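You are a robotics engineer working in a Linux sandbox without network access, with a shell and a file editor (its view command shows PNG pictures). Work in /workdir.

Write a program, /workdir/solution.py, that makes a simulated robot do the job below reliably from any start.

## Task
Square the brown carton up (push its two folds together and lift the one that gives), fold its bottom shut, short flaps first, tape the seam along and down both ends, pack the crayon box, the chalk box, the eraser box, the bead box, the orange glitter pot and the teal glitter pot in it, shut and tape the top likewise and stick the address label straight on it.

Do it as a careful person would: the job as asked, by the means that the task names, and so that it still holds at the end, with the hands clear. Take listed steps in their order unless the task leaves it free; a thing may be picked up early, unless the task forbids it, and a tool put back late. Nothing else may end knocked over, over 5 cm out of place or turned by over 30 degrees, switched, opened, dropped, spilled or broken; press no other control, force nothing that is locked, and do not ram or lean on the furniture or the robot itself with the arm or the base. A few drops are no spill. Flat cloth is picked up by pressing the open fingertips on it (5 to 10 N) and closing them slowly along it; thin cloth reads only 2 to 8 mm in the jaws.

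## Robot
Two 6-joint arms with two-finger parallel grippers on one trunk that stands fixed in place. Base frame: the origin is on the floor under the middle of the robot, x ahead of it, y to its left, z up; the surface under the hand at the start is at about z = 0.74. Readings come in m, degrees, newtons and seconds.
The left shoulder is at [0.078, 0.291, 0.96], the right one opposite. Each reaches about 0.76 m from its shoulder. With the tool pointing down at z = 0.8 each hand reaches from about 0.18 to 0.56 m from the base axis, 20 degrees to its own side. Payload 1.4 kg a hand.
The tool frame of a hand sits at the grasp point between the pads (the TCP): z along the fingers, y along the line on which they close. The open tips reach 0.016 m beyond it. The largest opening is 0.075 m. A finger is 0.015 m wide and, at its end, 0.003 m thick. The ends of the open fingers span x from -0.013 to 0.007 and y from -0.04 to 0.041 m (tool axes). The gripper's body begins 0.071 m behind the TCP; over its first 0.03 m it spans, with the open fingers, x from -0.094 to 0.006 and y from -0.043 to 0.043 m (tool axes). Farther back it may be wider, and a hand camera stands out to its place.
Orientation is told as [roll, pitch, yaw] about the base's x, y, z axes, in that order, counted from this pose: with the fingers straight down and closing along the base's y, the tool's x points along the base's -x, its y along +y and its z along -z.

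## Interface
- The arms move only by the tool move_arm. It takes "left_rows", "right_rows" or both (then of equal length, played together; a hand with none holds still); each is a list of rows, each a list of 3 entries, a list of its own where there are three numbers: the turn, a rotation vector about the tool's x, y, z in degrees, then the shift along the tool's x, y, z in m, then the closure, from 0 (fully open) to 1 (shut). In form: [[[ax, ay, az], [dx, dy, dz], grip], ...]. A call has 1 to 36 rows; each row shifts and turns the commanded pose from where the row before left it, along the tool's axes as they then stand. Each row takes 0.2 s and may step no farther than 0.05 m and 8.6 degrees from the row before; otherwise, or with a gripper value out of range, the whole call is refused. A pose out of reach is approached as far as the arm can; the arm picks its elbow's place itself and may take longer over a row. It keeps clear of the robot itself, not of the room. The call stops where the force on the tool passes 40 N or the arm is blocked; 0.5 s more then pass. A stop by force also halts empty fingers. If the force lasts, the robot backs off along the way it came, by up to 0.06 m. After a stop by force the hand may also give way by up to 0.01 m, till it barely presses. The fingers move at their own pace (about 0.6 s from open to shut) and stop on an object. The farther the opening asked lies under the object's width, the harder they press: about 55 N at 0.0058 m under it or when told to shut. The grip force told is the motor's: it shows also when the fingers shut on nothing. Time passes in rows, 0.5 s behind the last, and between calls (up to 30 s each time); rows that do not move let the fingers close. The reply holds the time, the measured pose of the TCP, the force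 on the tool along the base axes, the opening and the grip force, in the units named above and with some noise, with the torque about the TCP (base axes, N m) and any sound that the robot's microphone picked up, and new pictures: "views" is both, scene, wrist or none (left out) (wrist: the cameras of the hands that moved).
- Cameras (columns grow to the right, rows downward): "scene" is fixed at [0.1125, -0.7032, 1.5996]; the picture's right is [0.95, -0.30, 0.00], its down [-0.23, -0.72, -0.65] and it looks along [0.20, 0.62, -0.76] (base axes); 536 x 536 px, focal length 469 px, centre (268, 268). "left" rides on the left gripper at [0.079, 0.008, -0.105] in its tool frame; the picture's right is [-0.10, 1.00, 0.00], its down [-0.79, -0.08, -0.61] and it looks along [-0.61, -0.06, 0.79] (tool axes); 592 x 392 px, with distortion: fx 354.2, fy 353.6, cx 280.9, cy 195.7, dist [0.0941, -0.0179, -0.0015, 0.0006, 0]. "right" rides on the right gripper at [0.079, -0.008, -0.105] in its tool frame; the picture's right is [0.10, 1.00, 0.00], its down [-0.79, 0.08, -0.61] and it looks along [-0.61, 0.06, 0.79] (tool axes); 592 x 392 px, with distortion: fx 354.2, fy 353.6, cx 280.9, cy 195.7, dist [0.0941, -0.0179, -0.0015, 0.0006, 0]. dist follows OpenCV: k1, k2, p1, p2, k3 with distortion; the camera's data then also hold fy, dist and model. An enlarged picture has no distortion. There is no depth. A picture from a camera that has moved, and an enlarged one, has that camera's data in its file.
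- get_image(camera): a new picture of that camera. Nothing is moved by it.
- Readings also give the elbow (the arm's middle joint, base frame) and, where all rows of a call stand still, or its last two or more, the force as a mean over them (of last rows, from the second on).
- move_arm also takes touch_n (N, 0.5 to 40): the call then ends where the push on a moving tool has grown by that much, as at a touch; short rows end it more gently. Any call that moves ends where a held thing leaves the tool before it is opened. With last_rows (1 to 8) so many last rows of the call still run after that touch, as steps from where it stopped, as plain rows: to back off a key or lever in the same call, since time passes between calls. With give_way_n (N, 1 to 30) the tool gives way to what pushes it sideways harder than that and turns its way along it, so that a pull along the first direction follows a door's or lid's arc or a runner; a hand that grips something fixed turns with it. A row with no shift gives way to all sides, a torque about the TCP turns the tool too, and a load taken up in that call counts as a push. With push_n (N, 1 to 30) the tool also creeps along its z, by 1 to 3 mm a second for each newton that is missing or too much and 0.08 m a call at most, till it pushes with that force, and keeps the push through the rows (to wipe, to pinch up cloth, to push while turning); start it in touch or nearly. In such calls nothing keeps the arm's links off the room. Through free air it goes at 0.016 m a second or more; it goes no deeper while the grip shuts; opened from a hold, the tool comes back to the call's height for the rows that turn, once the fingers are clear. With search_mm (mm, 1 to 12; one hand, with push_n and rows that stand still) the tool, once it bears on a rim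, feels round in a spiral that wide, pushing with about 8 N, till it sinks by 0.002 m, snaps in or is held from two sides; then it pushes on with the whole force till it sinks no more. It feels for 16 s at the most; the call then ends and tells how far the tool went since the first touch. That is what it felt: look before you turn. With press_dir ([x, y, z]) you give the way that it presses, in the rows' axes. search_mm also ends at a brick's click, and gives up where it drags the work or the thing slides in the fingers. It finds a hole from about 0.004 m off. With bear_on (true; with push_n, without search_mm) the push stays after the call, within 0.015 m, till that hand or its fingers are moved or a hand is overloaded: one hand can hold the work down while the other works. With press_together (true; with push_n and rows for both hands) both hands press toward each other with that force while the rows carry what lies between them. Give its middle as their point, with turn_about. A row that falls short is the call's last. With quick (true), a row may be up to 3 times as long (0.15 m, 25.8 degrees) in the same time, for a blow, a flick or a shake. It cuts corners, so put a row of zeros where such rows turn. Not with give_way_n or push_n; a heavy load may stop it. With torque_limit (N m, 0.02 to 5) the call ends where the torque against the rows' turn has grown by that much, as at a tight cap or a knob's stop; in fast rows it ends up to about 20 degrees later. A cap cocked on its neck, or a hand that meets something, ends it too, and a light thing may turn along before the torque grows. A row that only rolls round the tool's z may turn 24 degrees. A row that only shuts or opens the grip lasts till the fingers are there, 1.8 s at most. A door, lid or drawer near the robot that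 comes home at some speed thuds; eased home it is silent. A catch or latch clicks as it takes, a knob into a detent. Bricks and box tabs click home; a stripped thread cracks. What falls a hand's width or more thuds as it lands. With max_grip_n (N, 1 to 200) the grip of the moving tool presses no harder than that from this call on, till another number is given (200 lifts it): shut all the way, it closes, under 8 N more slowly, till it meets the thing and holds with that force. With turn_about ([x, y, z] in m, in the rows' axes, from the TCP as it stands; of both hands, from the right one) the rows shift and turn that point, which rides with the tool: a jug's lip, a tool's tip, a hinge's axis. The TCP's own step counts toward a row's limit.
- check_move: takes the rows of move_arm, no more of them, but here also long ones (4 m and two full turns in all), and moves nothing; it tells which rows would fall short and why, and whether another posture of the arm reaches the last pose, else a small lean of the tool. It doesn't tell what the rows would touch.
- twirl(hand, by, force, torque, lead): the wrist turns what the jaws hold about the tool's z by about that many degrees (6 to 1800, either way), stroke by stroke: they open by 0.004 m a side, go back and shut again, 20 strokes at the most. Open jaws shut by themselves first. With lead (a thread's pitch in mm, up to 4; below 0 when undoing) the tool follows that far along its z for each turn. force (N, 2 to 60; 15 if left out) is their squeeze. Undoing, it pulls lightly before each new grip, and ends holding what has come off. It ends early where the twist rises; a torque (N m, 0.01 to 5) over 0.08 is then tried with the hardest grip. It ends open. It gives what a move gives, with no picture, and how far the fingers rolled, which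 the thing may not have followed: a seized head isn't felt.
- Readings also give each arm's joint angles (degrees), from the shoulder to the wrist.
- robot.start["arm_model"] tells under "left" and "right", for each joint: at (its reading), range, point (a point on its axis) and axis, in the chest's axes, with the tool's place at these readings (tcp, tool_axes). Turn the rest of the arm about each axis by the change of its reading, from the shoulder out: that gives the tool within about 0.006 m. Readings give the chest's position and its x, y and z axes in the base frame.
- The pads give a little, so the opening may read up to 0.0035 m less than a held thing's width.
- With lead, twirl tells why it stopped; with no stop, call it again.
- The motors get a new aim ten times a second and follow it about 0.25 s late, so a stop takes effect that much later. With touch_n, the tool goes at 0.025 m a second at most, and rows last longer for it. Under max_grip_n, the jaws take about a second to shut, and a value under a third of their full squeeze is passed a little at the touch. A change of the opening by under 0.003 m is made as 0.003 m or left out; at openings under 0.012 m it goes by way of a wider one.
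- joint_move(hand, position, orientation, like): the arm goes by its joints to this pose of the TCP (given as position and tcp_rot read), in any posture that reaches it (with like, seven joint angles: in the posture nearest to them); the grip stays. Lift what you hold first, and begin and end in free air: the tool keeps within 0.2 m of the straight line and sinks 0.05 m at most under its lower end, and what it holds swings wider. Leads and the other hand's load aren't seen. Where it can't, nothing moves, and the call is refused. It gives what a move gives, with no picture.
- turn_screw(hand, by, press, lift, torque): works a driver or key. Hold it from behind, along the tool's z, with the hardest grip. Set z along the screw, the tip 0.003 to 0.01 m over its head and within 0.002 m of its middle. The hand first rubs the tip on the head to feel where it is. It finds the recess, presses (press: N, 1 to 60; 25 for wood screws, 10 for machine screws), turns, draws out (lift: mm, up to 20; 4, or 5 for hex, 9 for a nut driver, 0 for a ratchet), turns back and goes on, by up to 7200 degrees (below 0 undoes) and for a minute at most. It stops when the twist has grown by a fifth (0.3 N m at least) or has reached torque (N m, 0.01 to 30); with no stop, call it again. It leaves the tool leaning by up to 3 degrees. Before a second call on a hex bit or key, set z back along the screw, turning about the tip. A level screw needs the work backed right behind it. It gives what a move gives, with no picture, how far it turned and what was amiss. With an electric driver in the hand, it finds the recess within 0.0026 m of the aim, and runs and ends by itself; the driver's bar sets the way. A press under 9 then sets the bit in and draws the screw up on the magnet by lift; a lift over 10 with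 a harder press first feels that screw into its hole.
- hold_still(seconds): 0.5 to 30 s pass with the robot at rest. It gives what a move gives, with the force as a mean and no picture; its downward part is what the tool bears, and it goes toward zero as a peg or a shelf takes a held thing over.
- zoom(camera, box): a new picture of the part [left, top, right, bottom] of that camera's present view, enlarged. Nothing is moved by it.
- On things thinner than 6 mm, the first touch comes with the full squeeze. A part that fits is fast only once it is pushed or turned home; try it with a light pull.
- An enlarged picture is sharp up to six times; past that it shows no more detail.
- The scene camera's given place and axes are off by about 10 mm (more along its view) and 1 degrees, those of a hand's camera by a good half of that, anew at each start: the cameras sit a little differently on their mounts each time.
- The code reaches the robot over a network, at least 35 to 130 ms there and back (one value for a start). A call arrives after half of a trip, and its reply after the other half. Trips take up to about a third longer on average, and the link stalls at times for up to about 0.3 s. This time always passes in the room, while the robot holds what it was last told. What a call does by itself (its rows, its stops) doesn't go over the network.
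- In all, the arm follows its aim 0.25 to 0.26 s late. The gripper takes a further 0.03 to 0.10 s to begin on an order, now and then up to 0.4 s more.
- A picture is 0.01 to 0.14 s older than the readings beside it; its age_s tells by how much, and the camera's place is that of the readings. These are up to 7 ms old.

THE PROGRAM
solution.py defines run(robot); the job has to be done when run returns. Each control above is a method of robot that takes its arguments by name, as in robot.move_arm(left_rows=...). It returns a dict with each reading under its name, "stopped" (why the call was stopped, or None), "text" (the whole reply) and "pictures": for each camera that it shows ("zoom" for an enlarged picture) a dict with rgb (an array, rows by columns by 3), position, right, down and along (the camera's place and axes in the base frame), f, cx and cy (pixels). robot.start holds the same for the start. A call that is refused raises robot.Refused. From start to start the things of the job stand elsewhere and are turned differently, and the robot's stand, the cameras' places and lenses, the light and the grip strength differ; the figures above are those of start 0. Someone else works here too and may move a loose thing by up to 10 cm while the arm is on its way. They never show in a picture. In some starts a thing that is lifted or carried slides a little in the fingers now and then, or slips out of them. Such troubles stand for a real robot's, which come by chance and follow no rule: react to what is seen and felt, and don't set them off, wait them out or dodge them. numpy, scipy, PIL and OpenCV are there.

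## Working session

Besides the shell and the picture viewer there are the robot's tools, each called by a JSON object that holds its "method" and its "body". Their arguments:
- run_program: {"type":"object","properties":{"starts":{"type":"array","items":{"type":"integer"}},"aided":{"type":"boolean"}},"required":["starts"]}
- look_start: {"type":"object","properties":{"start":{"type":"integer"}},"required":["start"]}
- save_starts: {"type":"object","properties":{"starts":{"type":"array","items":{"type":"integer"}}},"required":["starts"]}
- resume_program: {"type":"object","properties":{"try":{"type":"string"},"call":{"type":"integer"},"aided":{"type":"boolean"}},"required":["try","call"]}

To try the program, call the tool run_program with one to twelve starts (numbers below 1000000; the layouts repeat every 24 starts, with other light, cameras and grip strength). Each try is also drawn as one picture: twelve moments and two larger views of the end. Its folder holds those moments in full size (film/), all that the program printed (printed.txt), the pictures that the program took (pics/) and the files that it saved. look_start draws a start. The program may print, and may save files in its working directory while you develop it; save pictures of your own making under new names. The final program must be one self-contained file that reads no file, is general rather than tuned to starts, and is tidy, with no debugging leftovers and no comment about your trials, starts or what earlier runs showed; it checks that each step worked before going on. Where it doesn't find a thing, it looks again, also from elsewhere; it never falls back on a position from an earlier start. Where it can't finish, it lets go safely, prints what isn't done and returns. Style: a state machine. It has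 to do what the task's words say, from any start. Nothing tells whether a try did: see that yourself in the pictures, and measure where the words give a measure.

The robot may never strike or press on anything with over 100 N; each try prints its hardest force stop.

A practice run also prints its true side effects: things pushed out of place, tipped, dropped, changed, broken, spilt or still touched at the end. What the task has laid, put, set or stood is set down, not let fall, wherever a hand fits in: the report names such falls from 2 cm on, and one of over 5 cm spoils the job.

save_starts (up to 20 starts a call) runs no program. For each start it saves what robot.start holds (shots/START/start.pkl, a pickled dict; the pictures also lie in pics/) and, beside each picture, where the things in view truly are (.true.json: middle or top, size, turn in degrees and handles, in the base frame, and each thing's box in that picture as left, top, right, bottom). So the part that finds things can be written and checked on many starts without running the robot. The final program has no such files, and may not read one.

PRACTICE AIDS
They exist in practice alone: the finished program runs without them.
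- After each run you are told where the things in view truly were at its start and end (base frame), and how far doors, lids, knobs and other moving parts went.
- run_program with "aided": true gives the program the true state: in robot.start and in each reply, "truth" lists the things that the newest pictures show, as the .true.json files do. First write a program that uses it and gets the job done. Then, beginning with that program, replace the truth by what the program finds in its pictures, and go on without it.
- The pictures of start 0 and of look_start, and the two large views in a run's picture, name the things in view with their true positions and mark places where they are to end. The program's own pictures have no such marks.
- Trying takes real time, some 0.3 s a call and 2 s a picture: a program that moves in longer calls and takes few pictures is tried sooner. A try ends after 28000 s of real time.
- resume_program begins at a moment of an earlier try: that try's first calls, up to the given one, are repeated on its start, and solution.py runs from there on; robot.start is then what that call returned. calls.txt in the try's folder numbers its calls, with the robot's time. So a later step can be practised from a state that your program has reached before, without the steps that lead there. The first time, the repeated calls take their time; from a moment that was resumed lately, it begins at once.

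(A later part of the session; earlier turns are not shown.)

```bash
cd /workdir && for r in 148_start221 148_start224 148_start232 148_start235 148_start219 148_start225 148_start226 148_start229 148_start237 148_start216 148_start222; do echo "== $r"; grep -E "^#[0-9]+ (68|on|out|pinned|leaned|both) |hold left L|TROUBLE fold" runs/$r/log.txt | head -12 | cut -c1-190; done
```

```text
== 148_start221
  hold left L (-0.05, 56, -1) (37,24,19,18,18,15,10,15,18,18,4,18,14)
#194 both l (-24,73,103) e(-1,3,0) r0 f(3,0,-2) w3 | r (103,9,75) e(-5,-7,-12) r3 f(1,1,2) w2 T(468,-54,862) -44  Kw:115 Lw:65 Rw:65 in (446,-31,902) -36.0
  hold left L (-0.09, 64, -1) (33,30,28,25,22,16,13)
#255 68 l (-91,37,61) e(1,-1,3) r2 f(-2,-1,-4) w2 | r (-19,42,138) e(2,2,0) r0 f(1,0,2) w0 T(482,-56,861) -35  Kb:74 Lb:88 Rb:89 Kw:93 Lw:87 in (479,-54,901) -34.0
#263 on l (-91,37,60) e(-1,-1,1) r1 f(-1,0,-5) w2 | r (62,42,67) e(0,5,4) r2 f(0,0,-6) w0 T(480,-57,861) -35  Kb:76 Lb:88 Rb:89 Kw:93 Lw:87 Rw:87 in (477,-54,901) -34.0
#265 out l (-134,28,53) e(0,1,-10) r2 f(-4,-2,1) w21 | r (64,72,65) e(-1,4,2) r2 f(0,0,-5) w0 T(458,-67,861) -43  Kb:61 Lb:86 Rb:89 Kw:92 Lw:88 Rw:88 in (456,-65,901) -43.0
#268 pinned l (-135,29,54) e(-2,2,-8) r2 f(-4,-2,1) w21 | r (64,77,60) e(-1,8,9) r3 f(0,1,-14) w0 T(458,-67,861) -43  Kb:70 Lb:88 Rb:89 Kw:92 Lw:88 Rw:88 in (456,-65,901) -43.0
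TROUBLE fold the left flap has slipped from under the finger @fold:3092>right_flap:1756
  hold left L (-0.09, 64, -1) (-14,24,24,24,23,16,13)
#297 68 l (-88,39,61) e(1,0,2) r1 f(-3,-1,-4) w2 T(456,-70,861) -42  Kb:74 Lb:88 Rb:89 Kw:93 Lw:87 in (454,-67,901) -41.0
#305 on l (-88,38,59) e(-1,0,1) r2 f(-2,0,-5) w2 | r (56,25,68) e(-4,-11,5) r2 f(1,3,-8) w0 T(455,-68,861) -41  Kb:76 Lb:88 Rb:89 Kw:93 Lw:87 Rw:87 in (453,-66,901) -41.0
#307 out l (-141,21,58) e(1,0,-4) r1 f(-4,-2,2) w20 | r (55,24,63) e(-5,-11,0) r2 f(0,2,-6) w0 T(455,-68,861) -41  Kb:80 Lb:89 Rb:90 Kw:93 Lw:87 Rw:87 in (453,-66,901) -40.0
== 148_start224
  hold left L (-0.05, 56, -1) (37,24,19,19,18,15,11,15,18,18,4,18,14)
#185 both l (-18,73,102) e(-1,0,-1) r1 f(6,2,-5) w2 | r (112,23,75) e(0,-5,-12) r2 f(0,0,3) w2 T(458,-53,862) -47  Kw:118 Lw:62 Rw:62 in (435,-25,901) -37.0
  hold left L (-0.05, 56, -1) (41,19,18,18,18,16,14,16,18,18,4,18,14)
#202 both l (-34,80,105) e(-1,1,2) r0 f(5,1,-4) w2 | r (110,16,82) e(1,1,-5) r0 f(0,0,1) w2 T(457,-44,862) -38  Rb:10 Kw:100 Lw:80 Rw:80 in (447,-36,902) -35.0
  hold left L (-0.09, 64, -1) (31,29,27,24,21,16,12)
#262 68 l (-81,39,61) e(0,-2,2) r2 f(-2,0,-2) w2 | r (-12,33,126) e(-2,-1,-12) r1 f(1,-1,4) w0 T(463,-55,861) -36  Kb:73 Lb:88 Rb:89 Kw:93 Lw:87 in (461,-53,901) -35.0
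#269 on l (-82,38,60) e(-2,-2,1) r1 f(-1,0,-3) w3 | r (74,45,67) e(6,6,4) r3 f(-1,-1,-5) w0 T(463,-54,861) -36  Kb:75 Lb:88 Rb:89 Kw:93 Lw:87 Rw:87 in (460,-52,901) -36.0
#271 out l (-130,31,61) e(0,0,-2) r0 f(-3,-1,1) w20 | r (74,77,63) e(5,6,0) r2 f(-1,-1,-5) w0 T(442,-66,861) -44  Kb:62 Lb:87 Rb:89 Kw:92 Lw:88 Rw:88 in (439,-64,901) -43.0
#274 pinned l (-131,32,61) e(-1,1,-1) r0 f(-3,-1,1) w20 | r (76,81,63) e(7,9,12) r4 f(0,1,-15) w0 T(442,-66,861) -44  Kb:63 Lb:87 Rb:89 Kw:92 Lw:88 Rw:88 in (439,-64,901) -43.0
TROUBLE fold the left flap has slipped from under the finger @fold:3092>right_flap:1756
  hold left L (-0.09, 64, -1) (-16,16,25,25,24,16,15)
#315 68 l (-86,39,60) e(0,1,1) r1 f(-2,-1,-3) w2 | r (6,-89,4) e(2,0,-1) r0 f(-1,-2,1) w0 T(459,-53,861) -35  Kb:74 Lb:88 Rb:89 Kw:93 Lw:87 in (456,-51,901) -33.0
== 148_start232
  hold left L (-0.05, 56, -1) (36,24,19,18,18,15,10,15,18,18,4,18,14)
#292 both l (-19,68,103) e(-1,-1,0) r1 f(5,1,-4) w2 | r (107,15,76) e(-3,-8,-11) r2 f(0,0,3) w2 T(470,-56,862) -45  Kw:118 Lw:62 Rw:62 in (446,-29,902) -36.0
  hold left L (-0.09, 64, -1) (29,30,28,24,21,16,11)
#355 68 l (-86,32,59) e(1,-3,1) r1 f(-2,0,-4) w2 | r (-12,29,129) e(3,1,-9) r0 f(0,0,2) w0 T(486,-62,862) -39  Kb:74 Lb:88 Rb:89 Kw:93 Lw:87 in (483,-59,901) -38.0
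#363 on l (-86,31,58) e(0,-4,-1) r1 f(-1,1,-4) w2 | r (70,44,66) e(5,5,3) r2 f(0,0,-6) w0 T(484,-61,861) -39  Kb:76 Lb:88 Rb:89 Kw:93 Lw:87 Rw:87 in (482,-59,901) -38.0
#365 out l (-132,24,58) e(0,1,-5) r1 f(-4,-3,2) w21 | r (69,73,63) e(3,5,0) r1 f(0,0,-6) w0 T(465,-71,861) -47  Kb:64 Lb:87 Rb:89 Kw:93 Lw:87 Rw:87 in (463,-68,901) -46.0
#368 pinned l (-133,25,58) e(-1,2,-4) r1 f(-4,-3,1) w21 | r (70,77,63) e(5,7,11) r3 f(0,1,-14) w0 T(465,-71,861) -47  Kb:65 Fb:4 Lb:87 Rb:89 Kw:92 Lw:88 in (463,-68,901) -46.0
TROUBLE fold the left flap has slipped from under the finger @fold:3092>right_flap:1756
  hold left L (-0.09, 64, -1) (-11,16,23,23,21,16,11)
#433 68 l (-84,32,58) e(0,0,0) r1 f(-5,-2,-2) w2 | r (-36,-97,5) e(2,1,0) r0 f(0,-2,1) w0 T(456,-57,861) -43  Kb:74 Lb:88 Kw:93 Lw:87 in (455,-54,901) -42.0
#442 on l (-84,31,56) e(-1,0,-2) r1 f(-4,-2,-4) w3 | r (60,24,66) e(-6,-11,3) r2 f(0,2,-7) w0 T(456,-55,861) -43  Kb:76 Lb:88 Rb:89 Kw:93 Lw:87 Rw:87 in (454,-53,901) -42.0
#444 out l (-137,21,59) e(0,1,-3) r1 f(-5,-2,2) w20 | r (60,24,61) e(-5,-12,-2) r2 f(0,1,-5) w0 T(456,-55,861) -43  Kb:80 Lb:89 Rb:89 Kw:93 Lw:87 Rw:87 in (454,-53,901) -42.0
== 148_start235
  hold left L (-0.05, 56, -1) (37,24,19,18,18,15,10,15,18,18,4,18,14)
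#270 both l (-26,66,107) e(-1,0,4) r1 f(6,1,-4) w3 | r (104,9,76) e(-3,-7,-11) r3 f(1,1,2) w3 T(467,-55,862) -46  Kw:116 Lw:64 Rw:64 in (446,-30,902) -38.0
  hold left L (-0.09, 64, -1) (28,29,28,25,23,16,14)
#330 68 l (-92,30,59) e(2,-3,1) r2 f(-2,0,-3) w3 | r (-23,36,132) e(0,0,-7) r1 f(1,0,2) w0 T(491,-65,861) -38  Kb:74 Lb:88 Rb:89 Kw:93 Lw:87 in (489,-62,901) -37.0
#337 on l (-92,29,57) e(1,-3,-1) r1 f(-2,0,-4) w3 | r (60,41,65) e(-1,6,2) r1 f(0,0,-6) w0 T(490,-64,861) -38  Kb:77 Lb:88 Rb:89 Kw:93 Lw:87 Rw:87 in (488,-62,901) -37.0
#339 out l (-134,19,58) e(0,0,-4) r1 f(-3,-1,2) w19 | r (63,68,62) e(-2,6,-1) r1 f(0,0,-5) w0 T(469,-72,861) -45  Kb:67 Lb:87 Rb:89 Kw:92 Lw:88 Rw:88 in (467,-69,901) -45.0
#342 pinned l (-135,20,58) e(-1,1,-4) r1 f(-2,-1,2) w19 | r (63,72,60) e(-2,8,9) r2 f(0,1,-14) w0 T(469,-72,861) -46  Kb:73 Fb:4 Lb:88 Rb:89 Kw:92 Lw:88 Rw:88 in (467,-69,901) -45.0
TROUBLE fold the left flap has slipped from under the finger @fold:3092>right_flap:1756
  hold left L (-0.09, 64, -1) (-16,17,27,27,27,16,19)
#380 68 l (-91,29,59) e(1,-3,0) r1 f(-1,0,-2) w3 | r (-24,-91,4) e(-2,-2,-1) r0 f(-1,-1,0) w0 T(480,-66,861) -34  Kb:75 Lb:88 Kw:93 Lw:87 in (478,-63,901) -32.0
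#387 on l (-91,29,57) e(0,-3,-1) r1 f(0,1,-3) w3 | r (62,39,66) e(3,4,3) r2 f(0,-1,-6) w0 T(480,-65,861) -33  Kb:77 Lb:88 Rb:89 Kw:93 Lw:87 Rw:87 in (477,-63,901) -33.0
#389 out l (-142,20,55) e(0,0,-7) r1 f(-3,-1,1) w20 | r (63,40,61) e(2,4,-2) r2 f(-1,-1,-5) w0 T(478,-66,861) -34  Kb:81 Lb:89 Rb:90 Kw:93 Lw:87 Rw:87 in (475,-64,901) -33.0
== 148_start219
  hold left L (-0.05, 56, -1) (37,21,19,18,18,15,11,15,18,18,4,18,14)
#178 both l (-15,70,103) e(-2,1,0) r0 f(4,2,-4) w2 | r (116,14,75) e(-3,-6,-11) r2 f(0,0,3) w2 T(463,-49,862) -44  Kw:114 Lw:66 Rw:66 in (442,-26,902) -36.0
  hold left L (-0.09, 64, -1) (21,30,27,23,19,16,10)
#238 68 l (-77,36,60) e(2,-2,1) r1 f(-4,-1,-4) w2 | r (-7,31,130) e(0,0,-8) r1 f(1,0,2) w0 T(462,-39,861) -41  Kb:74 Lb:88 Rb:89 Kw:93 Lw:87 in (460,-37,901) -40.0
#244 on l (-77,35,58) e(0,-2,-1) r2 f(-3,0,-5) w2 | r (69,29,66) e(-4,-10,3) r2 f(1,3,-8) w0 T(462,-38,861) -41  Kb:76 Lb:88 Rb:89 Kw:93 Lw:87 Rw:87 in (459,-36,901) -40.0
#246 out l (-131,22,57) e(-1,-1,-5) r1 f(-3,-1,2) w20 | r (69,28,61) e(-4,-11,-3) r2 f(0,2,-7) w0 T(462,-38,861) -41  Kb:80 Lb:89 Rb:90 Kw:93 Lw:87 Rw:87 in (459,-36,901) -40.0
#249 pinned l (-131,21,57) e(-1,0,-5) r1 f(-3,-1,2) w20 | r (69,27,51) e(-4,-10,0) r2 f(1,4,-17) w0 T(463,-36,861) -41  Kb:90 Lb:90 Rb:90 Kw:93 Lw:87 Rw:87 in (460,-34,901) -40.0
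#255 leaned l (-64,-20,118) e(3,-1,-1) r1 f(-7,2,4) w45 | r (72,36,51) e(-1,0,0) r2 f(1,2,-15) w0 T(465,-36,861) -40  Kb:90 Fb:35 Lb:90 Rb:90 Kw:93 Lw:87 Rw:87 in (462,-34,901) -39.0
#263 both l (-52,11,58) e(6,-1,9) r3 f(4,0,-18) w70 | r (72,36,51) e(-1,0,0) r2 f(1,2,-15) w0 T(465,-36,861) -40  Kb:90 Fb:89 Lb:90 Rb:90 Kw:93 Lw:87 Rw:87 in (462,-34,901) -39.0
  hold left L (-0.09, 60, -1) (22,25,24,23,23,9,11)
#788 68 l (-78,39,65) e(2,-4,1) r1 f(0,1,-4) w2 | r (-12,30,130) e(-3,-1,-9) r1 f(1,0,3) w0 T(465,-48,787) -36  Kb:90 Kt:68 Lt:87 Rt:89 Kw:93 Rw:87 in (468,-50,748) 143.0
#796 on l (-79,37,62) e(2,-4,-1) r1 f(1,1,-5) w3 | r (66,29,73) e(-5,-9,4) r2 f(1,4,-12) w0 T(466,-48,787) -37  Rb:90 Kt:70 Lt:88 Rt:89 Lw:87 Rw:87 in (468,-50,748) 143.0
== 148_start225
  hold left L (-0.05, 56, -1) (38,24,19,18,18,15,10,15,18,18,4,18,14)
#243 both l (-29,69,104) e(1,1,1) r0 f(6,1,-4) w2 | r (101,12,87) e(-2,-5,0) r1 f(1,1,2) w2 T(473,-52,862) -46  Kw:114 Lw:66 Rw:66 in (453,-29,901) -38.0
  hold left L (-0.09, 64, -1) (36,28,27,25,24,15,15)
#304 68 l (-94,33,58) e(1,2,0) r1 f(-4,-2,-3) w2 | r (-25,41,118) e(-1,-3,-20) r3 f(1,1,3) w0 T(496,-61,861) -33  Kb:75 Lb:88 Rb:89 Kw:93 Lw:87 in (493,-59,901) -32.0
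#312 on l (-94,32,57) e(0,1,-2) r1 f(-3,-1,-4) w2 | r (61,40,65) e(2,4,2) r1 f(0,-1,-4) w0 T(494,-61,861) -33  Kb:77 Lb:88 Rb:89 Kw:93 Lw:87 Rw:87 in (492,-59,901) -32.0
#314 out l (-138,19,60) e(3,-1,-2) r0 f(-4,-1,-1) w20 | r (62,44,63) e(1,3,0) r1 f(0,-1,-4) w0 T(491,-63,861) -34  Kb:79 Lb:88 Rb:89 Kw:93 Lw:87 Rw:87 in (488,-61,901) -33.0
#317 pinned l (-139,19,60) e(2,0,-2) r0 f(-3,-1,-1) w20 | r (61,44,54) e(0,3,3) r1 f(0,0,-12) w0 T(491,-62,861) -34  Kb:90 Lb:90 Rb:90 Kw:93 Lw:87 Rw:87 in (488,-61,901) -33.0
#323 leaned l (-79,-17,115) e(2,1,-3) r1 f(-7,2,3) w45 | r (60,43,54) e(-1,2,3) r1 f(0,0,-12) w0 T(491,-62,861) -34  Kb:90 Fb:29 Lb:90 Rb:90 Kw:92 Lw:88 Rw:88 in (488,-60,901) -33.0
#331 both l (-66,3,57) e(6,-7,8) r3 f(1,1,-15) w70 | r (61,43,54) e(0,3,3) r1 f(0,0,-12) w0 T(491,-62,861) -34  Kb:90 Fb:90 Lb:90 Rb:90 Kw:92 Lw:88 Rw:88 in (489,-60,901) -33.0
  hold left L (-0.09, 60, -1) (21,22,23,19,21,8,9)
#786 68 l (-91,39,62) e(-1,1,-2) r1 f(0,-1,-1) w2 | r (-19,42,123) e(-1,-5,-16) r2 f(1,1,2) w0 T(473,-60,787) -31  Kb:90 Fb:90 Kt:69 Lt:87 Rt:89 Kw:92 Rw:88 in (476,-61,748) 147.0
#792 on l (-91,38,61) e(-1,1,-3) r1 f(0,-1,-2) w3 | r (54,32,70) e(-4,-5,2) r1 f(2,3,-12) w0 T(474,-59,787) -32  Rb:90 Kt:71 Lt:88 Rt:89 Kw:92 Lw:88 Rw:88
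== 148_start226
  hold left L (-0.05, 56, -1) (39,23,19,18,18,15,10,15,18,18,4,18,14)
#245 both l (-26,70,102) e(-1,1,-1) r1 f(6,2,-4) w3 | r (107,26,73) e(-4,-6,-14) r3 f(0,0,3) w3 T(460,-53,862) -49  Kw:114 Lw:66 Rw:66 in (445,-25,902) -34.0
  hold left L (-0.09, 64, -1) (27,27,25,22,20,13,10)
#306 68 l (-86,24,60) e(0,-2,2) r1 f(-2,0,-5) w3 | r (-17,28,126) e(-2,-1,-12) r2 f(1,0,3) w0 T(487,-50,862) -38  Kb:75 Lb:88 Rb:89 Kw:93 Lw:87 in (484,-47,901) -37.0
#314 on l (-86,24,59) e(-1,-3,0) r1 f(-1,1,-6) w3 | r (62,27,65) e(-3,0,2) r1 f(0,0,-6) w0 T(485,-50,861) -39  Kb:77 Lb:88 Rb:89 Kw:93 Lw:87 in (483,-47,901) -37.0
#316 out l (-134,18,57) e(-1,2,-5) r1 f(-4,-2,2) w20 | r (65,32,62) e(-4,-1,-1) r1 f(0,0,-5) w0 T(478,-51,861) -39  Kb:79 Lb:88 Rb:89 Kw:93 Lw:87 in (476,-48,901) -38.0
#319 pinned l (-135,18,58) e(-2,2,-4) r1 f(-3,-2,2) w20 | r (65,31,53) e(-5,-3,2) r1 f(0,1,-14) w0 T(478,-51,861) -39  Kb:90 Lb:90 Rb:90 Kw:93 Lw:87 in (476,-48,901) -38.0
#325 leaned l (-75,-34,114) e(-1,-3,-4) r0 f(-8,3,3) w45 | r (64,29,53) e(-6,-2,2) r1 f(0,1,-14) w0 T(480,-48,861) -40  Kb:90 Fb:30 Lb:90 Rb:90 Kw:91 Lw:89 Rw:89 in (479,-47,901) -39.0
#331 both l (-56,-5,59) e(6,-9,11) r3 f(4,1,-17) w70 | r (64,29,52) e(-6,-2,1) r1 f(0,1,-14) w0 T(480,-48,861) -40  Kb:90 Fb:90 Lb:90 Rb:90 Kw:91 Lw:89 Rw:89 in (479,-47,901) -39.0
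  hold left L (-0.09, 60, -1) (27,24,22,20,20,8,12)
#769 68 l (-87,30,64) e(-2,-2,0) r1 f(-1,0,-5) w3 | r (-16,22,128) e(-2,-4,-11) r1 f(1,0,3) w0 T(476,-41,787) -39  Kb:90 Fb:90 Kt:69 Lt:88 Rt:89 Kw:91 Rw:89 in (478,-43,748) 140.0
#777 on l (-87,30,62) e(-1,-2,-2) r1 f(0,1,-6) w3 | r (64,19,70) e(-3,-6,2) r1 f(1,3,-11) w0 T(476,-41,787) -39  Lb:90 Kt:71 Lt:88 Rt:89 Kw:91 Lw:89 Rw:89 in (478,-42,748) 140.0
== 148_start229
  hold left L (-0.05, 52, -1) (34,29,22,21,21,17,13,17,21,21,18,21,14)
#283 both l (-27,57,99) e(0,0,-4) r1 f(5,2,-4) w3 | r (98,7,77) e(-2,-4,-10) r2 f(0,0,2) w3 T(483,-44,862) -46  Kw:120 Lw:60 Rw:60 in (458,-14,901) -36.0
  hold left L (-0.09, 64, -1) (31,29,26,23,20,14,11)
#344 68 l (-99,25,56) e(-1,1,-2) r2 f(-5,-2,-2) w3 | r (-27,32,124) e(0,0,-14) r1 f(0,-1,3) w0 T(494,-47,861) -37  Kb:74 Lb:88 Rb:89 Kw:93 Lw:87 Rw:87 in (492,-45,901) -36.0
#352 on l (-99,25,55) e(-2,1,-4) r1 f(-4,-1,-3) w3 | r (56,35,64) e(0,8,1) r2 f(-1,0,-5) w0 T(492,-46,861) -37  Kb:77 Lb:88 Rb:89 Kw:93 Lw:87 Rw:87 in (490,-44,901) -36.0
#354 out l (-148,16,53) e(-2,4,-9) r3 f(-4,-2,1) w20 | r (55,36,61) e(-1,8,-2) r2 f(-1,-1,-4) w0 T(492,-47,861) -37  Kb:80 Lb:89 Rb:89 Kw:92 Lw:88 Rw:88 in (489,-45,901) -36.0
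#357 pinned l (-149,16,56) e(-3,4,-7) r2 f(-3,-2,1) w20 | r (55,35,53) e(-1,5,2) r1 f(-1,0,-13) w0 T(492,-47,861) -37  Kb:90 Lb:90 Rb:90 Kw:92 Lw:88 Rw:88 in (489,-45,901) -36.0
#365 leaned l (-86,-30,116) e(1,-1,-2) r0 f(-6,2,3) w45 | r (55,34,53) e(-2,6,2) r2 f(-1,0,-13) w0 T(492,-46,861) -37  Kb:90 Fb:29 Lb:90 Rb:90 Kw:93 Lw:87 Rw:87 in (489,-44,901) -37.0
#371 both l (-68,-5,56) e(6,-7,7) r3 f(3,1,-16) w70 | r (55,35,53) e(-2,6,2) r2 f(-1,0,-13) w0 T(492,-46,861) -37  Kb:90 Fb:90 Lb:90 Rb:90 Kw:93 Lw:87 Rw:87 in (489,-44,901) -37.0
  hold left L (-0.09, 60, -1) (28,29,26,22,21,9,12)
#785 68 l (-96,29,61) e(0,-2,-3) r2 f(-2,0,-2) w3 | r (-24,23,129) e(1,-2,-10) r1 f(0,0,3) w0 T(490,-47,787) -41  Kb:90 Fb:90 Kt:68 Lt:87 Rt:89 Kw:93 Lw:87 Rw:87 in (493,-49,748) 138.0
#792 on l (-96,28,59) e(0,-2,-5) r1 f(-2,0,-2) w3 | r (51,22,69) e(-3,-6,1) r2 f(1,5,-13) w0 T(490,-47,787) -42  Lb:90 Rb:90 Kt:71 Lt:88 Rt:89 Kw:93 Lw:87 Rw:87
== 148_start237
  hold left L (-0.05, 56, -1) (37,22,19,18,18,15,10,15,18,18,4,18,14)
#216 both l (-27,61,104) e(-4,-1,1) r0 f(6,2,-4) w3 | r (107,9,71) e(-1,-4,-15) r2 f(0,0,3) w3 T(473,-42,862) -45  Kw:116 Lw:64 Rw:64 in (450,-17,902) -36.0
  hold left L (-0.09, 64, -1) (23,33,29,25,21,15,10)
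#280 68 l (-89,25,60) e(2,-3,2) r1 f(-2,0,-4) w3 | r (-16,24,133) e(3,3,-4) r0 f(0,0,3) w0 T(510,-78,861) -42  Kb:74 Lb:88 Rb:89 Kw:93 Lw:87 in (508,-75,901) -41.0
#287 on l (-89,25,58) e(0,-3,-1) r2 f(-2,0,-5) w3 | r (60,24,64) e(-3,-6,1) r1 f(0,2,-6) w0 T(509,-77,861) -42  Kb:76 Lb:88 Rb:89 Kw:93 Lw:87 Rw:87 in (507,-74,901) -41.0
#289 out l (-141,15,54) e(-2,-1,-8) r2 f(-2,0,2) w20 | r (60,24,62) e(-3,-7,-1) r1 f(0,2,-6) w0 T(509,-76,861) -42  Kb:78 Lb:88 Rb:89 Kw:93 Lw:87 in (507,-74,901) -41.0
#292 pinned l (-141,14,54) e(-2,0,-8) r2 f(-2,0,1) w20 | r (60,23,50) e(-3,-7,-1) r2 f(0,2,-13) w0 T(510,-75,861) -42  Kb:90 Lb:90 Rb:90 Kw:93 Lw:87 in (508,-72,901) -41.0
#298 leaned l (-75,-25,113) e(2,-1,-5) r1 f(-8,2,4) w46 | r (60,28,50) e(-4,-3,-1) r1 f(0,1,-12) w0 T(509,-76,861) -41  Kb:90 Fb:34 Lb:90 Rb:90 Kw:93 Lw:87 Rw:87 in (506,-73,901) -41.0
#306 both l (-60,1,58) e(8,-4,9) r3 f(3,0,-17) w70 | r (60,28,50) e(-4,-3,-1) r1 f(0,1,-12) w0 T(509,-75,861) -41  Kb:90 Fb:90 Lb:90 Rb:90 Kw:93 Lw:87 Rw:87 in (506,-73,901) -41.0
  hold left L (-0.09, 60, -1) (31,29,26,23,22,9,12)
#799 68 l (-88,31,63) e(0,-4,0) r2 f(-1,0,-2) w3 | r (-21,20,128) e(-2,-2,-11) r1 f(1,0,3) w0 T(481,-46,787) -40  Kb:90 Rb:90 Kt:67 Lt:87 Rt:89 Kw:93 Rw:87 in (483,-49,748) 139.0
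#807 on l (-89,31,61) e(0,-4,-2) r1 f(0,1,-3) w3 | r (56,18,75) e(-5,-12,6) r2 f(2,5,-12) w0 T(481,-47,787) -41  Rb:90 Kt:70 Lt:88 Rt:89 Lw:87 Rw:87 in (483,-49,748) 139.0
== 148_start216
  hold left L (-0.05, 56, -1) (27,28,19,19,18,15,10,15,18,18,-3,18,15)
#252 both l (-11,55,106) e(0,0,4) r1 f(6,1,-4) w3 | r (95,18,72) e(-1,-5,-14) r2 f(0,0,3) w3 T(443,-66,863) -52  Kw:137 Lw:43 Rw:43 in (412,-15,902) -36.0
  hold left L (-0.08, 64, -1) (21,23,23,21,20,6,8)
#325 68 l (-84,37,59) e(1,-1,2) r3 f(-3,-1,-2) w3 | r (-26,32,130) e(-3,-2,-7) r1 f(0,-2,4) w0 T(475,-81,862) -35  Kb:72 Fb:-5 Lb:88 Rb:89 Kw:92 Lw:88 in (473,-80,902) -34.0
#334 on l (-83,36,57) e(0,-1,-1) r1 f(-2,0,-4) w3 | r (58,21,67) e(-6,-12,4) r2 f(1,2,-6) w0 T(474,-80,861) -35  Kb:76 Lb:88 Rb:89 Kw:92 Lw:88 Rw:88 in (472,-79,901) -34.0
#336 out l (-126,20,58) e(1,-2,-4) r1 f(-3,0,-1) w20 | r (60,21,64) e(-6,-12,1) r2 f(1,1,-5) w0 T(472,-80,861) -34  Kb:79 Lb:89 Rb:89 Kw:92 Lw:88 Rw:88 in (470,-78,901) -34.0
#339 pinned l (-128,21,58) e(0,0,-4) r1 f(-2,0,0) w20 | r (60,21,51) e(-5,-14,0) r2 f(0,1,-13) w0 T(472,-80,861) -34  Kb:90 Lb:90 Rb:90 Kw:92 Lw:88 Rw:88 in (470,-78,901) -34.0
#346 leaned l (-72,-18,113) e(2,-2,-4) r1 f(-11,5,5) w45 | r (61,30,50) e(-3,-7,-1) r2 f(0,0,-12) w0 T(472,-83,861) -33  Kb:90 Fb:34 Lb:90 Rb:90 Kw:92 Lw:88 Rw:88 in (471,-82,901) -33.0
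#354 both l (-64,6,56) e(5,-5,7) r2 f(1,0,-15) w70 | r (61,30,51) e(-3,-6,-1) r2 f(0,0,-12) w0 T(473,-83,861) -33  Kb:90 Fb:90 Lb:90 Rb:90 Kw:92 Lw:88 Rw:88 in (471,-82,901) -33.0
  hold left L (-0.09, 56, -1) (17,24,22,21,17,2,-1)
#797 68 l (-94,41,63) e(-3,0,-1) r1 f(0,0,-2) w3 | r (-23,21,129) e(-2,-3,-9) r1 f(1,0,2) w0 T(445,-56,787) -40  Kb:90 Rb:90 Kt:67 Lt:88 Rt:89 Kw:92 Rw:88 in (447,-57,748) 140.0
#804 on l (-94,41,63) e(-3,0,-1) r0 f(0,0,-3) w3 | r (57,24,74) e(-5,-12,5) r3 f(1,3,-12) w0 T(446,-56,787) -40  Rb:90 Kt:69 Lt:88 Rt:89 Kw:92 Lw:88 Rw:88 in (447,-57,748) 140.0
== 148_start222
  hold left L (-0.05, 52, -1) (37,28,22,21,20,17,13,17,20,20,18,20,14)
#273 both l (-31,66,106) e(-2,0,3) r1 f(6,1,-4) w3 | r (101,15,79) e(-1,-1,-9) r1 f(0,-1,3) w3 T(469,-50,861) -46  Kw:116 Lw:64 Rw:64 in (447,-23,901) -37.0
  hold left L (-0.09, 64, -1) (34,27,26,24,21,13,11)
#334 68 l (-97,28,57) e(-1,0,-1) r1 f(-3,-1,-3) w2 | r (-24,31,125) e(1,0,-13) r2 f(1,1,3) w0 T(485,-57,861) -36  Kb:75 Lb:88 Rb:89 Kw:93 Lw:87 in (482,-55,901) -35.0
#342 on l (-97,28,56) e(-2,0,-2) r1 f(-2,0,-4) w2 | r (62,38,65) e(5,8,2) r2 f(0,-1,-5) w0 T(484,-57,861) -36  Kb:77 Lb:88 Rb:89 Kw:93 Lw:87 Rw:87 in (481,-55,901) -35.0
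#344 out l (-146,18,57) e(-2,1,-6) r2 f(-3,-1,0) w20 | r (63,41,63) e(4,8,0) r2 f(0,-1,-5) w0 T(482,-58,861) -36  Kb:79 Lb:88 Rb:89 Kw:93 Lw:87 Rw:87 in (479,-57,901) -35.0
#347 pinned l (-147,20,57) e(-3,3,-5) r2 f(-2,-1,0) w20 | r (63,40,55) e(4,6,4) r2 f(0,0,-13) w0 T(481,-58,861) -36  Kb:90 Lb:90 Rb:90 Kw:93 Lw:87 Rw:87 in (479,-57,901) -35.0
#355 leaned l (-84,-22,117) e(2,1,-1) r1 f(-6,2,2) w45 | r (62,39,55) e(4,6,4) r2 f(0,0,-12) w0 T(483,-59,861) -36  Kb:90 Fb:29 Lb:90 Rb:90 Kw:92 Lw:88 Rw:88 in (482,-57,901) -35.0
#363 both l (-70,0,56) e(3,-7,7) r2 f(4,1,-16) w70 | r (62,39,55) e(4,6,4) r2 f(0,0,-12) w0 T(483,-58,861) -36  Kb:90 Fb:90 Lb:90 Rb:90 Kw:92 Lw:88 Rw:88 in (482,-57,901) -35.0
  hold left L (-0.09, 60, -1) (20,24,22,20,20,8,12)
#817 68 l (-94,35,61) e(0,0,-2) r2 f(-3,-1,-1) w3 | r (-24,38,132) e(-2,-1,-8) r1 f(1,0,2) w0 T(480,-52,787) -39  Kb:90 Kt:68 Lt:88 Rt:89 Kw:92 Rw:88 in (481,-54,748) 141.0
#823 on l (-94,34,60) e(0,0,-4) r1 f(-3,-1,-1) w3 | r (53,30,71) e(-1,-2,2) r1 f(1,3,-12) w0 T(480,-52,787) -39  Kt:70 Lt:88 Rt:89 Kw:92 Lw:88 Rw:88 in (481,-54,748) 141.0
```

```bash
cd /workdir && sed -n '/== fold #214/,$p' runs/148_start221/log.txt | cut -c1-210 | sed -n '22,75p'; ls runs/148_start221/*.jpg | sed -n '/s03[0-9][0-9]/p' | xargs -n1 basename | tr '\n' ' '
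```

```text
#246 toe l (-70,80,47) e(3,0,6) r2 f(6,0,-9) w35 | r (-46,41,50) e(5,-1,6) r1 f(-1,1,-6) w0 T(481,-56,861) -35  Lb:104 Rb:98 Kw:93 Lw:87 in (478,-53,901) -34.0
#248 foot l (-94,82,92) e(1,0,0) r1 f(-12,0,7) w35 | r (-46,41,35) e(11,-1,-8) r1 f(-2,2,-6) w0 T(481,-55,861) -35  Lb:101 Rb:111 Kw:92 Lw:88 in (478,-53,901) -34.0
   #250 carton (484,-52,861) -34 th90 (90,90,1,-3) o0.90 c1.58 s0.88 |  Lb:101 Rb:111 Kw:92 Lw:88 in (478,-53,901) -34.0
#253 t470 bear l (433,33,939) e(1,0,3) r(-2,0,1) f(-2,1,-4) w2 F9 L(10,9,-10)
#254 t472 bear l (428,26,922) e(0,-1,3) r(-1,0,0) f(-2,1,-4) w2 F8 L(10,8,-10)
#255 68 l (-91,37,61) e(1,-1,3) r2 f(-2,-1,-4) w2 | r (-19,42,138) e(2,2,0) r0 f(1,0,2) w0 T(482,-56,861) -35  Kb:74 Lb:88 Rb:89 Kw:93 Lw:87 in (479,-54,901) -34.0
   #257 carton (485,-54,861) -35 th90 (90,90,1,65) o0.90 c1.64 s1.16 |  Kb:74 Lb:88 Rb:89 Kw:93 Lw:87 in (479,-54,901) -34.0
#261 t484 above l (428,26,922) e(-1,0,2) r(0,0,0) f(-1,1,-5) w2 F9 L(10,8,-10) | r (554,-62,958) e(2,0,3) r(0,-1,0) f(-1,0,1) w0 F4 L(-6,-8,-1)
#263 on l (-91,37,60) e(-1,-1,1) r1 f(-1,0,-5) w2 | r (62,42,67) e(0,5,4) r2 f(0,0,-6) w0 T(480,-57,861) -35  Kb:76 Lb:88 Rb:89 Kw:93 Lw:87 Rw:87 in (477,-54,901) -34.0
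#265 out l (-134,28,53) e(0,1,-10) r2 f(-4,-2,1) w21 | r (64,72,65) e(-1,4,2) r2 f(0,0,-5) w0 T(458,-67,861) -43  Kb:61 Lb:86 Rb:89 Kw:92 Lw:88 Rw:88 in (456,-65,901) -43.0
#266 t489 flat l (379,46,915) e(0,3,-8) r(1,1,0) f(-4,1,1) w21 F4 L(-10,9,1) | r (558,-55,924) e(5,6,12) r(2,-2,1) f(1,1,-8) w0 F10 L(1,9,-10)
#268 pinned l (-135,29,54) e(-2,2,-8) r2 f(-4,-2,1) w21 | r (64,77,60) e(-1,8,9) r3 f(0,1,-14) w0 T(458,-67,861) -43  Kb:70 Lb:88 Rb:89 Kw:92 Lw:88 Rw:88 in (456,-65,901) -43.0
   #274 carton (465,-63,861) -44 th90 (90,90,5,90) o0.94 c1.65 s0.92 |  Kb:70 Fb:5 Lb:88 Rb:89 Kw:92 Rw:88 in (456,-65,901) -43.0
#274 t498 trouble l (377,-70,1010) e(0,0,-3) r(0,0,0) f(3,-1,-2) w44 F2 L(10,9,-14) | r (557,-55,921) e(4,6,9) r(2,-2,1) f(0,0,-14) w0 F14 L(1,9,-9)
   #275 trouble T(458,-67,861) -44  Kb:70 Fb:5 Lb:88 Rb:89 Kw:92 Rw:88 in (456,-65,901) -43.0
TROUBLE fold the left flap has slipped from under the finger @fold:3092>right_flap:1756
== review #280 t518 wall 701
   #289 carton (462,-66,861) -41 th89 (80,92,2,43) o0.93 c1.73 s2.85 |  Kb:42 Lb:84 Rb:88 Kw:92 Lw:88 in (454,-68,901) -40.0
== centre #289 t539 wall 728
== fold #289 t539 wall 728
  stance F (-0.005, 18, -15) (4,6,7,6,5,4,2,2)
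  stance N (0.0, 3, -5) (15,14,14,15,14,11,11,11)
  hold left L (-0.09, 64, -1) (-14,24,24,24,23,16,13)
  hold left R (0.08, -56, 1) (43,44,39,32,28,34,40)
  attitude right (16,20,13,20,21,20,21,20,20,20,21,20,21,20,21,20,21,20,21,20,21) (20,35,-91)
#295 t564 bear l (421,24,938) e(0,0,2) r(-1,0,0) f(-3,1,-4) w2 F9 L(10,9,-10)
#296 t566 bear l (416,18,922) e(0,-1,2) r(-1,0,0) f(-3,1,-4) w2 F8 L(10,9,-10)
#297 68 l (-88,39,61) e(1,0,2) r1 f(-3,-1,-4) w2 T(456,-70,861) -42  Kb:74 Lb:88 Rb:89 Kw:93 Lw:87 in (454,-67,901) -41.0
   #299 carton (458,-66,861) -40 th90 (90,90,2,65) o0.93 c1.63 s1.28 |  Kb:74 Lb:88 Rb:89 Kw:93 Lw:87 in (454,-67,901) -41.0
#303 t580 above l (415,18,922) e(-1,0,2) r(0,0,0) f(-2,1,-5) w2 F9 L(10,9,-10) | r (525,-82,953) e(1,-1,-1) r(0,0,0) f(-1,0,1) w0 F8 L(9,-13,10)
#305 on l (-88,38,59) e(-1,0,1) r2 f(-2,0,-5) w2 | r (56,25,68) e(-4,-11,5) r2 f(1,3,-8) w0 T(455,-68,861) -41  Kb:76 Lb:88 Rb:89 Kw:93 Lw:87 Rw:87 in (453,-66,901) -41.0
#307 out l (-141,21,58) e(1,0,-4) r1 f(-4,-2,2) w20 | r (55,24,63) e(-5,-11,0) r2 f(0,2,-6) w0 T(455,-68,861) -41  Kb:80 Lb:89 Rb:90 Kw:93 Lw:87 Rw:87 in (453,-66,901) -40.0
#308 t585 flat l (363,42,920) e(1,0,-3) r(1,0,0) f(-4,1,2) w20 F5 L(-10,9,-8) | r (512,-87,913) e(-13,-7,1) r(-1,2,0) f(2,2,-9) w0 F9 L(3,9,-10)
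#310 pinned l (-142,21,59) e(0,0,-3) r1 f(-4,-2,2) w20 | r (56,23,52) e(-5,-12,1) r2 f(0,3,-16) w0 T(456,-67,861) -41  Kb:90 Lb:90 Rb:90 Kw:93 Lw:87 Rw:87 in (453,-65,901) -40.0
   #316 carton (461,-65,861) -42 th90 (90,90,2,90) o0.94 c1.68 s0.81 |  Kb:90 Lb:90 Rb:90 Kw:93 Rw:87 in (453,-65,901) -40.0
#318 leaned l (-75,-18,113) e(2,0,-5) r1 f(-8,2,4) w45 | r (55,27,52) e(-5,-7,1) r1 f(0,2,-15) w0 T(457,-64,861) -42  Kb:90 Fb:30 Lb:90 Rb:90 Kw:92 Lw:88 Rw:88 in (455,-63,901) -42.0
   #323 carton (461,-63,861) -41 th90 (90,90,32,90) o0.86 c1.48 s0.65 |  Kb:90 Fb:30 Lb:90 Rb:90 Kw:92 Lw:88 Rw:88 in (455,-63,901) -42.0
#325 both l (-57,-9,71) e(12,-19,22) r7 f(5,2,-19) w70 | r (56,27,52) e(-5,-6,1) r1 f(0,2,-15) w0 T(458,-64,861) -42  Kb:90 Fb:52 Lb:90 Rb:90 Kw:92 Lw:88 Rw:88 in (456,-62,901) -42.0
   #332 carton (463,-62,861) -42 th90 (90,90,29,90) o0.86 c1.49 s0.68 |  Kb:90 Fb:30 Lb:90 Rb:90 Kw:92 Lw:88 Rw:88 in (456,-62,901) -42.0
#334 both l (-55,-7,72) e(13,-21,23) r7 f(6,2,-19) w70 | r (56,27,52) e(-5,-5,1) r1 f(0,2,-15) w0 T(458,-64,861) -42  Kb:90 Fb:51 Lb:90 Rb:90 Kw:92 Lw:88 Rw:88 in (456,-62,901) -42.0
   #338 carton (462,-62,861) -41 th90 (90,90,32,90) o0.85 c1.50 s0.65 |  Kb:90 Fb:30 Lb:90 Rb:90 Kw:92 Lw:88 Rw:88 in (456,-62,901) -42.0
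#340 both l (-57,-10,72) e(12,-21,23) r7 f(6,2,-19) w70 | r (56,27,52) e(-5,-5,1) r1 f(0,2,-15) w0 T(458,-63,861) -42  Kb:90 Fb:50 Lb:90 Rb:90 Kw:92 Lw:88 Rw:88 in (456,-62,901) -42.0
#341 t657 trouble l (396,-33,988) e(1,-1,-2) r(0,0,0) f(-6,6,5) w70 F3 L(-10,-9,10) | r (518,-80,913) e(-7,0,1) r(0,1,0) f(1,1,-15) w0 F14 L(3,9,-9)
   #342 trouble T(459,-63,861) -42  Kb:90 Fb:50 Lb:90 Rb:90 Kw:92 Lw:88 Rw:88 in (457,-61,901) -42.0
TROUBLE fold the last flap does not go down @fold:3092>right_flap:1759>hold_shut:1665
== review #348 t674 wall 927
   #357 carton (467,-60,861) -41 th90 (83,87,28,54) o0.92 c1.76 s2.90 |  Kb:53 Fb:29 Lb:88 Rb:89 Kw:92 Lw:88 in (460,-62,901) -40.0
== centre #357 t695 wall 949
== fold #357 t695 wall 949
  stance F (0.02, 9, -5) (4,-4,-4,-7,-7,-6,-6,-9)
  stance N (0.005, 9, 10) (5,7,6,6,4,1,-1,-4)
  hold left L (-0.09, 64, -1) (-2,17,19,19,19,16,12)
  hold left R (0.08, -56, 1) (44,37,37,33,28,35,41)
  attitude right (20,19,12,23,24,23,24,23,24,23,24,23,24,23,24,23,24,23,24,23,24) (20,35,-91)
s0305_on.jpg s0307_out.jpg s0310_pinned.jpg s0316_fold0.jpg s0316_fold1.jpg s0318_leaned.jpg s0323_fold0.jpg s0323_fold1.jpg s0325_both.jpg s0332_fold0.jpg s0332_fold1.jpg s0334_both.jpg s0338_fold0.jpg s0338_fold1.jpg s0340_both.jpg s0342_trouble.jpg s0357_review0.jpg s0357_review1.jpg s0357_review2.jpg s0364_68.jpg s0366_fold0.jpg s0366_fold1.jpg s0371_on.jpg s0373_out.jpg s0376_pinned.jpg s0381_fold0.jpg s0381_fold1.jpg s0383_leaned.jpg s0387_fold0.jpg s0387_fold1.jpg s0389_both.jpg s0394_fold0.jpg s0394_fold1.jpg s0396_both.jpg 
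```

```bash
cd /workdir && d=runs/148_start221 && python3 dev/mont.py tmp/m.png 3 .7 $d/s0263_on.jpg $d/s0265_out.jpg $d/s0325_both.jpg runs/148_start237/s0287_on.jpg runs/148_start237/s0289_out.jpg runs/148_start237/s0306_both.jpg
```

```text
(no output)
```

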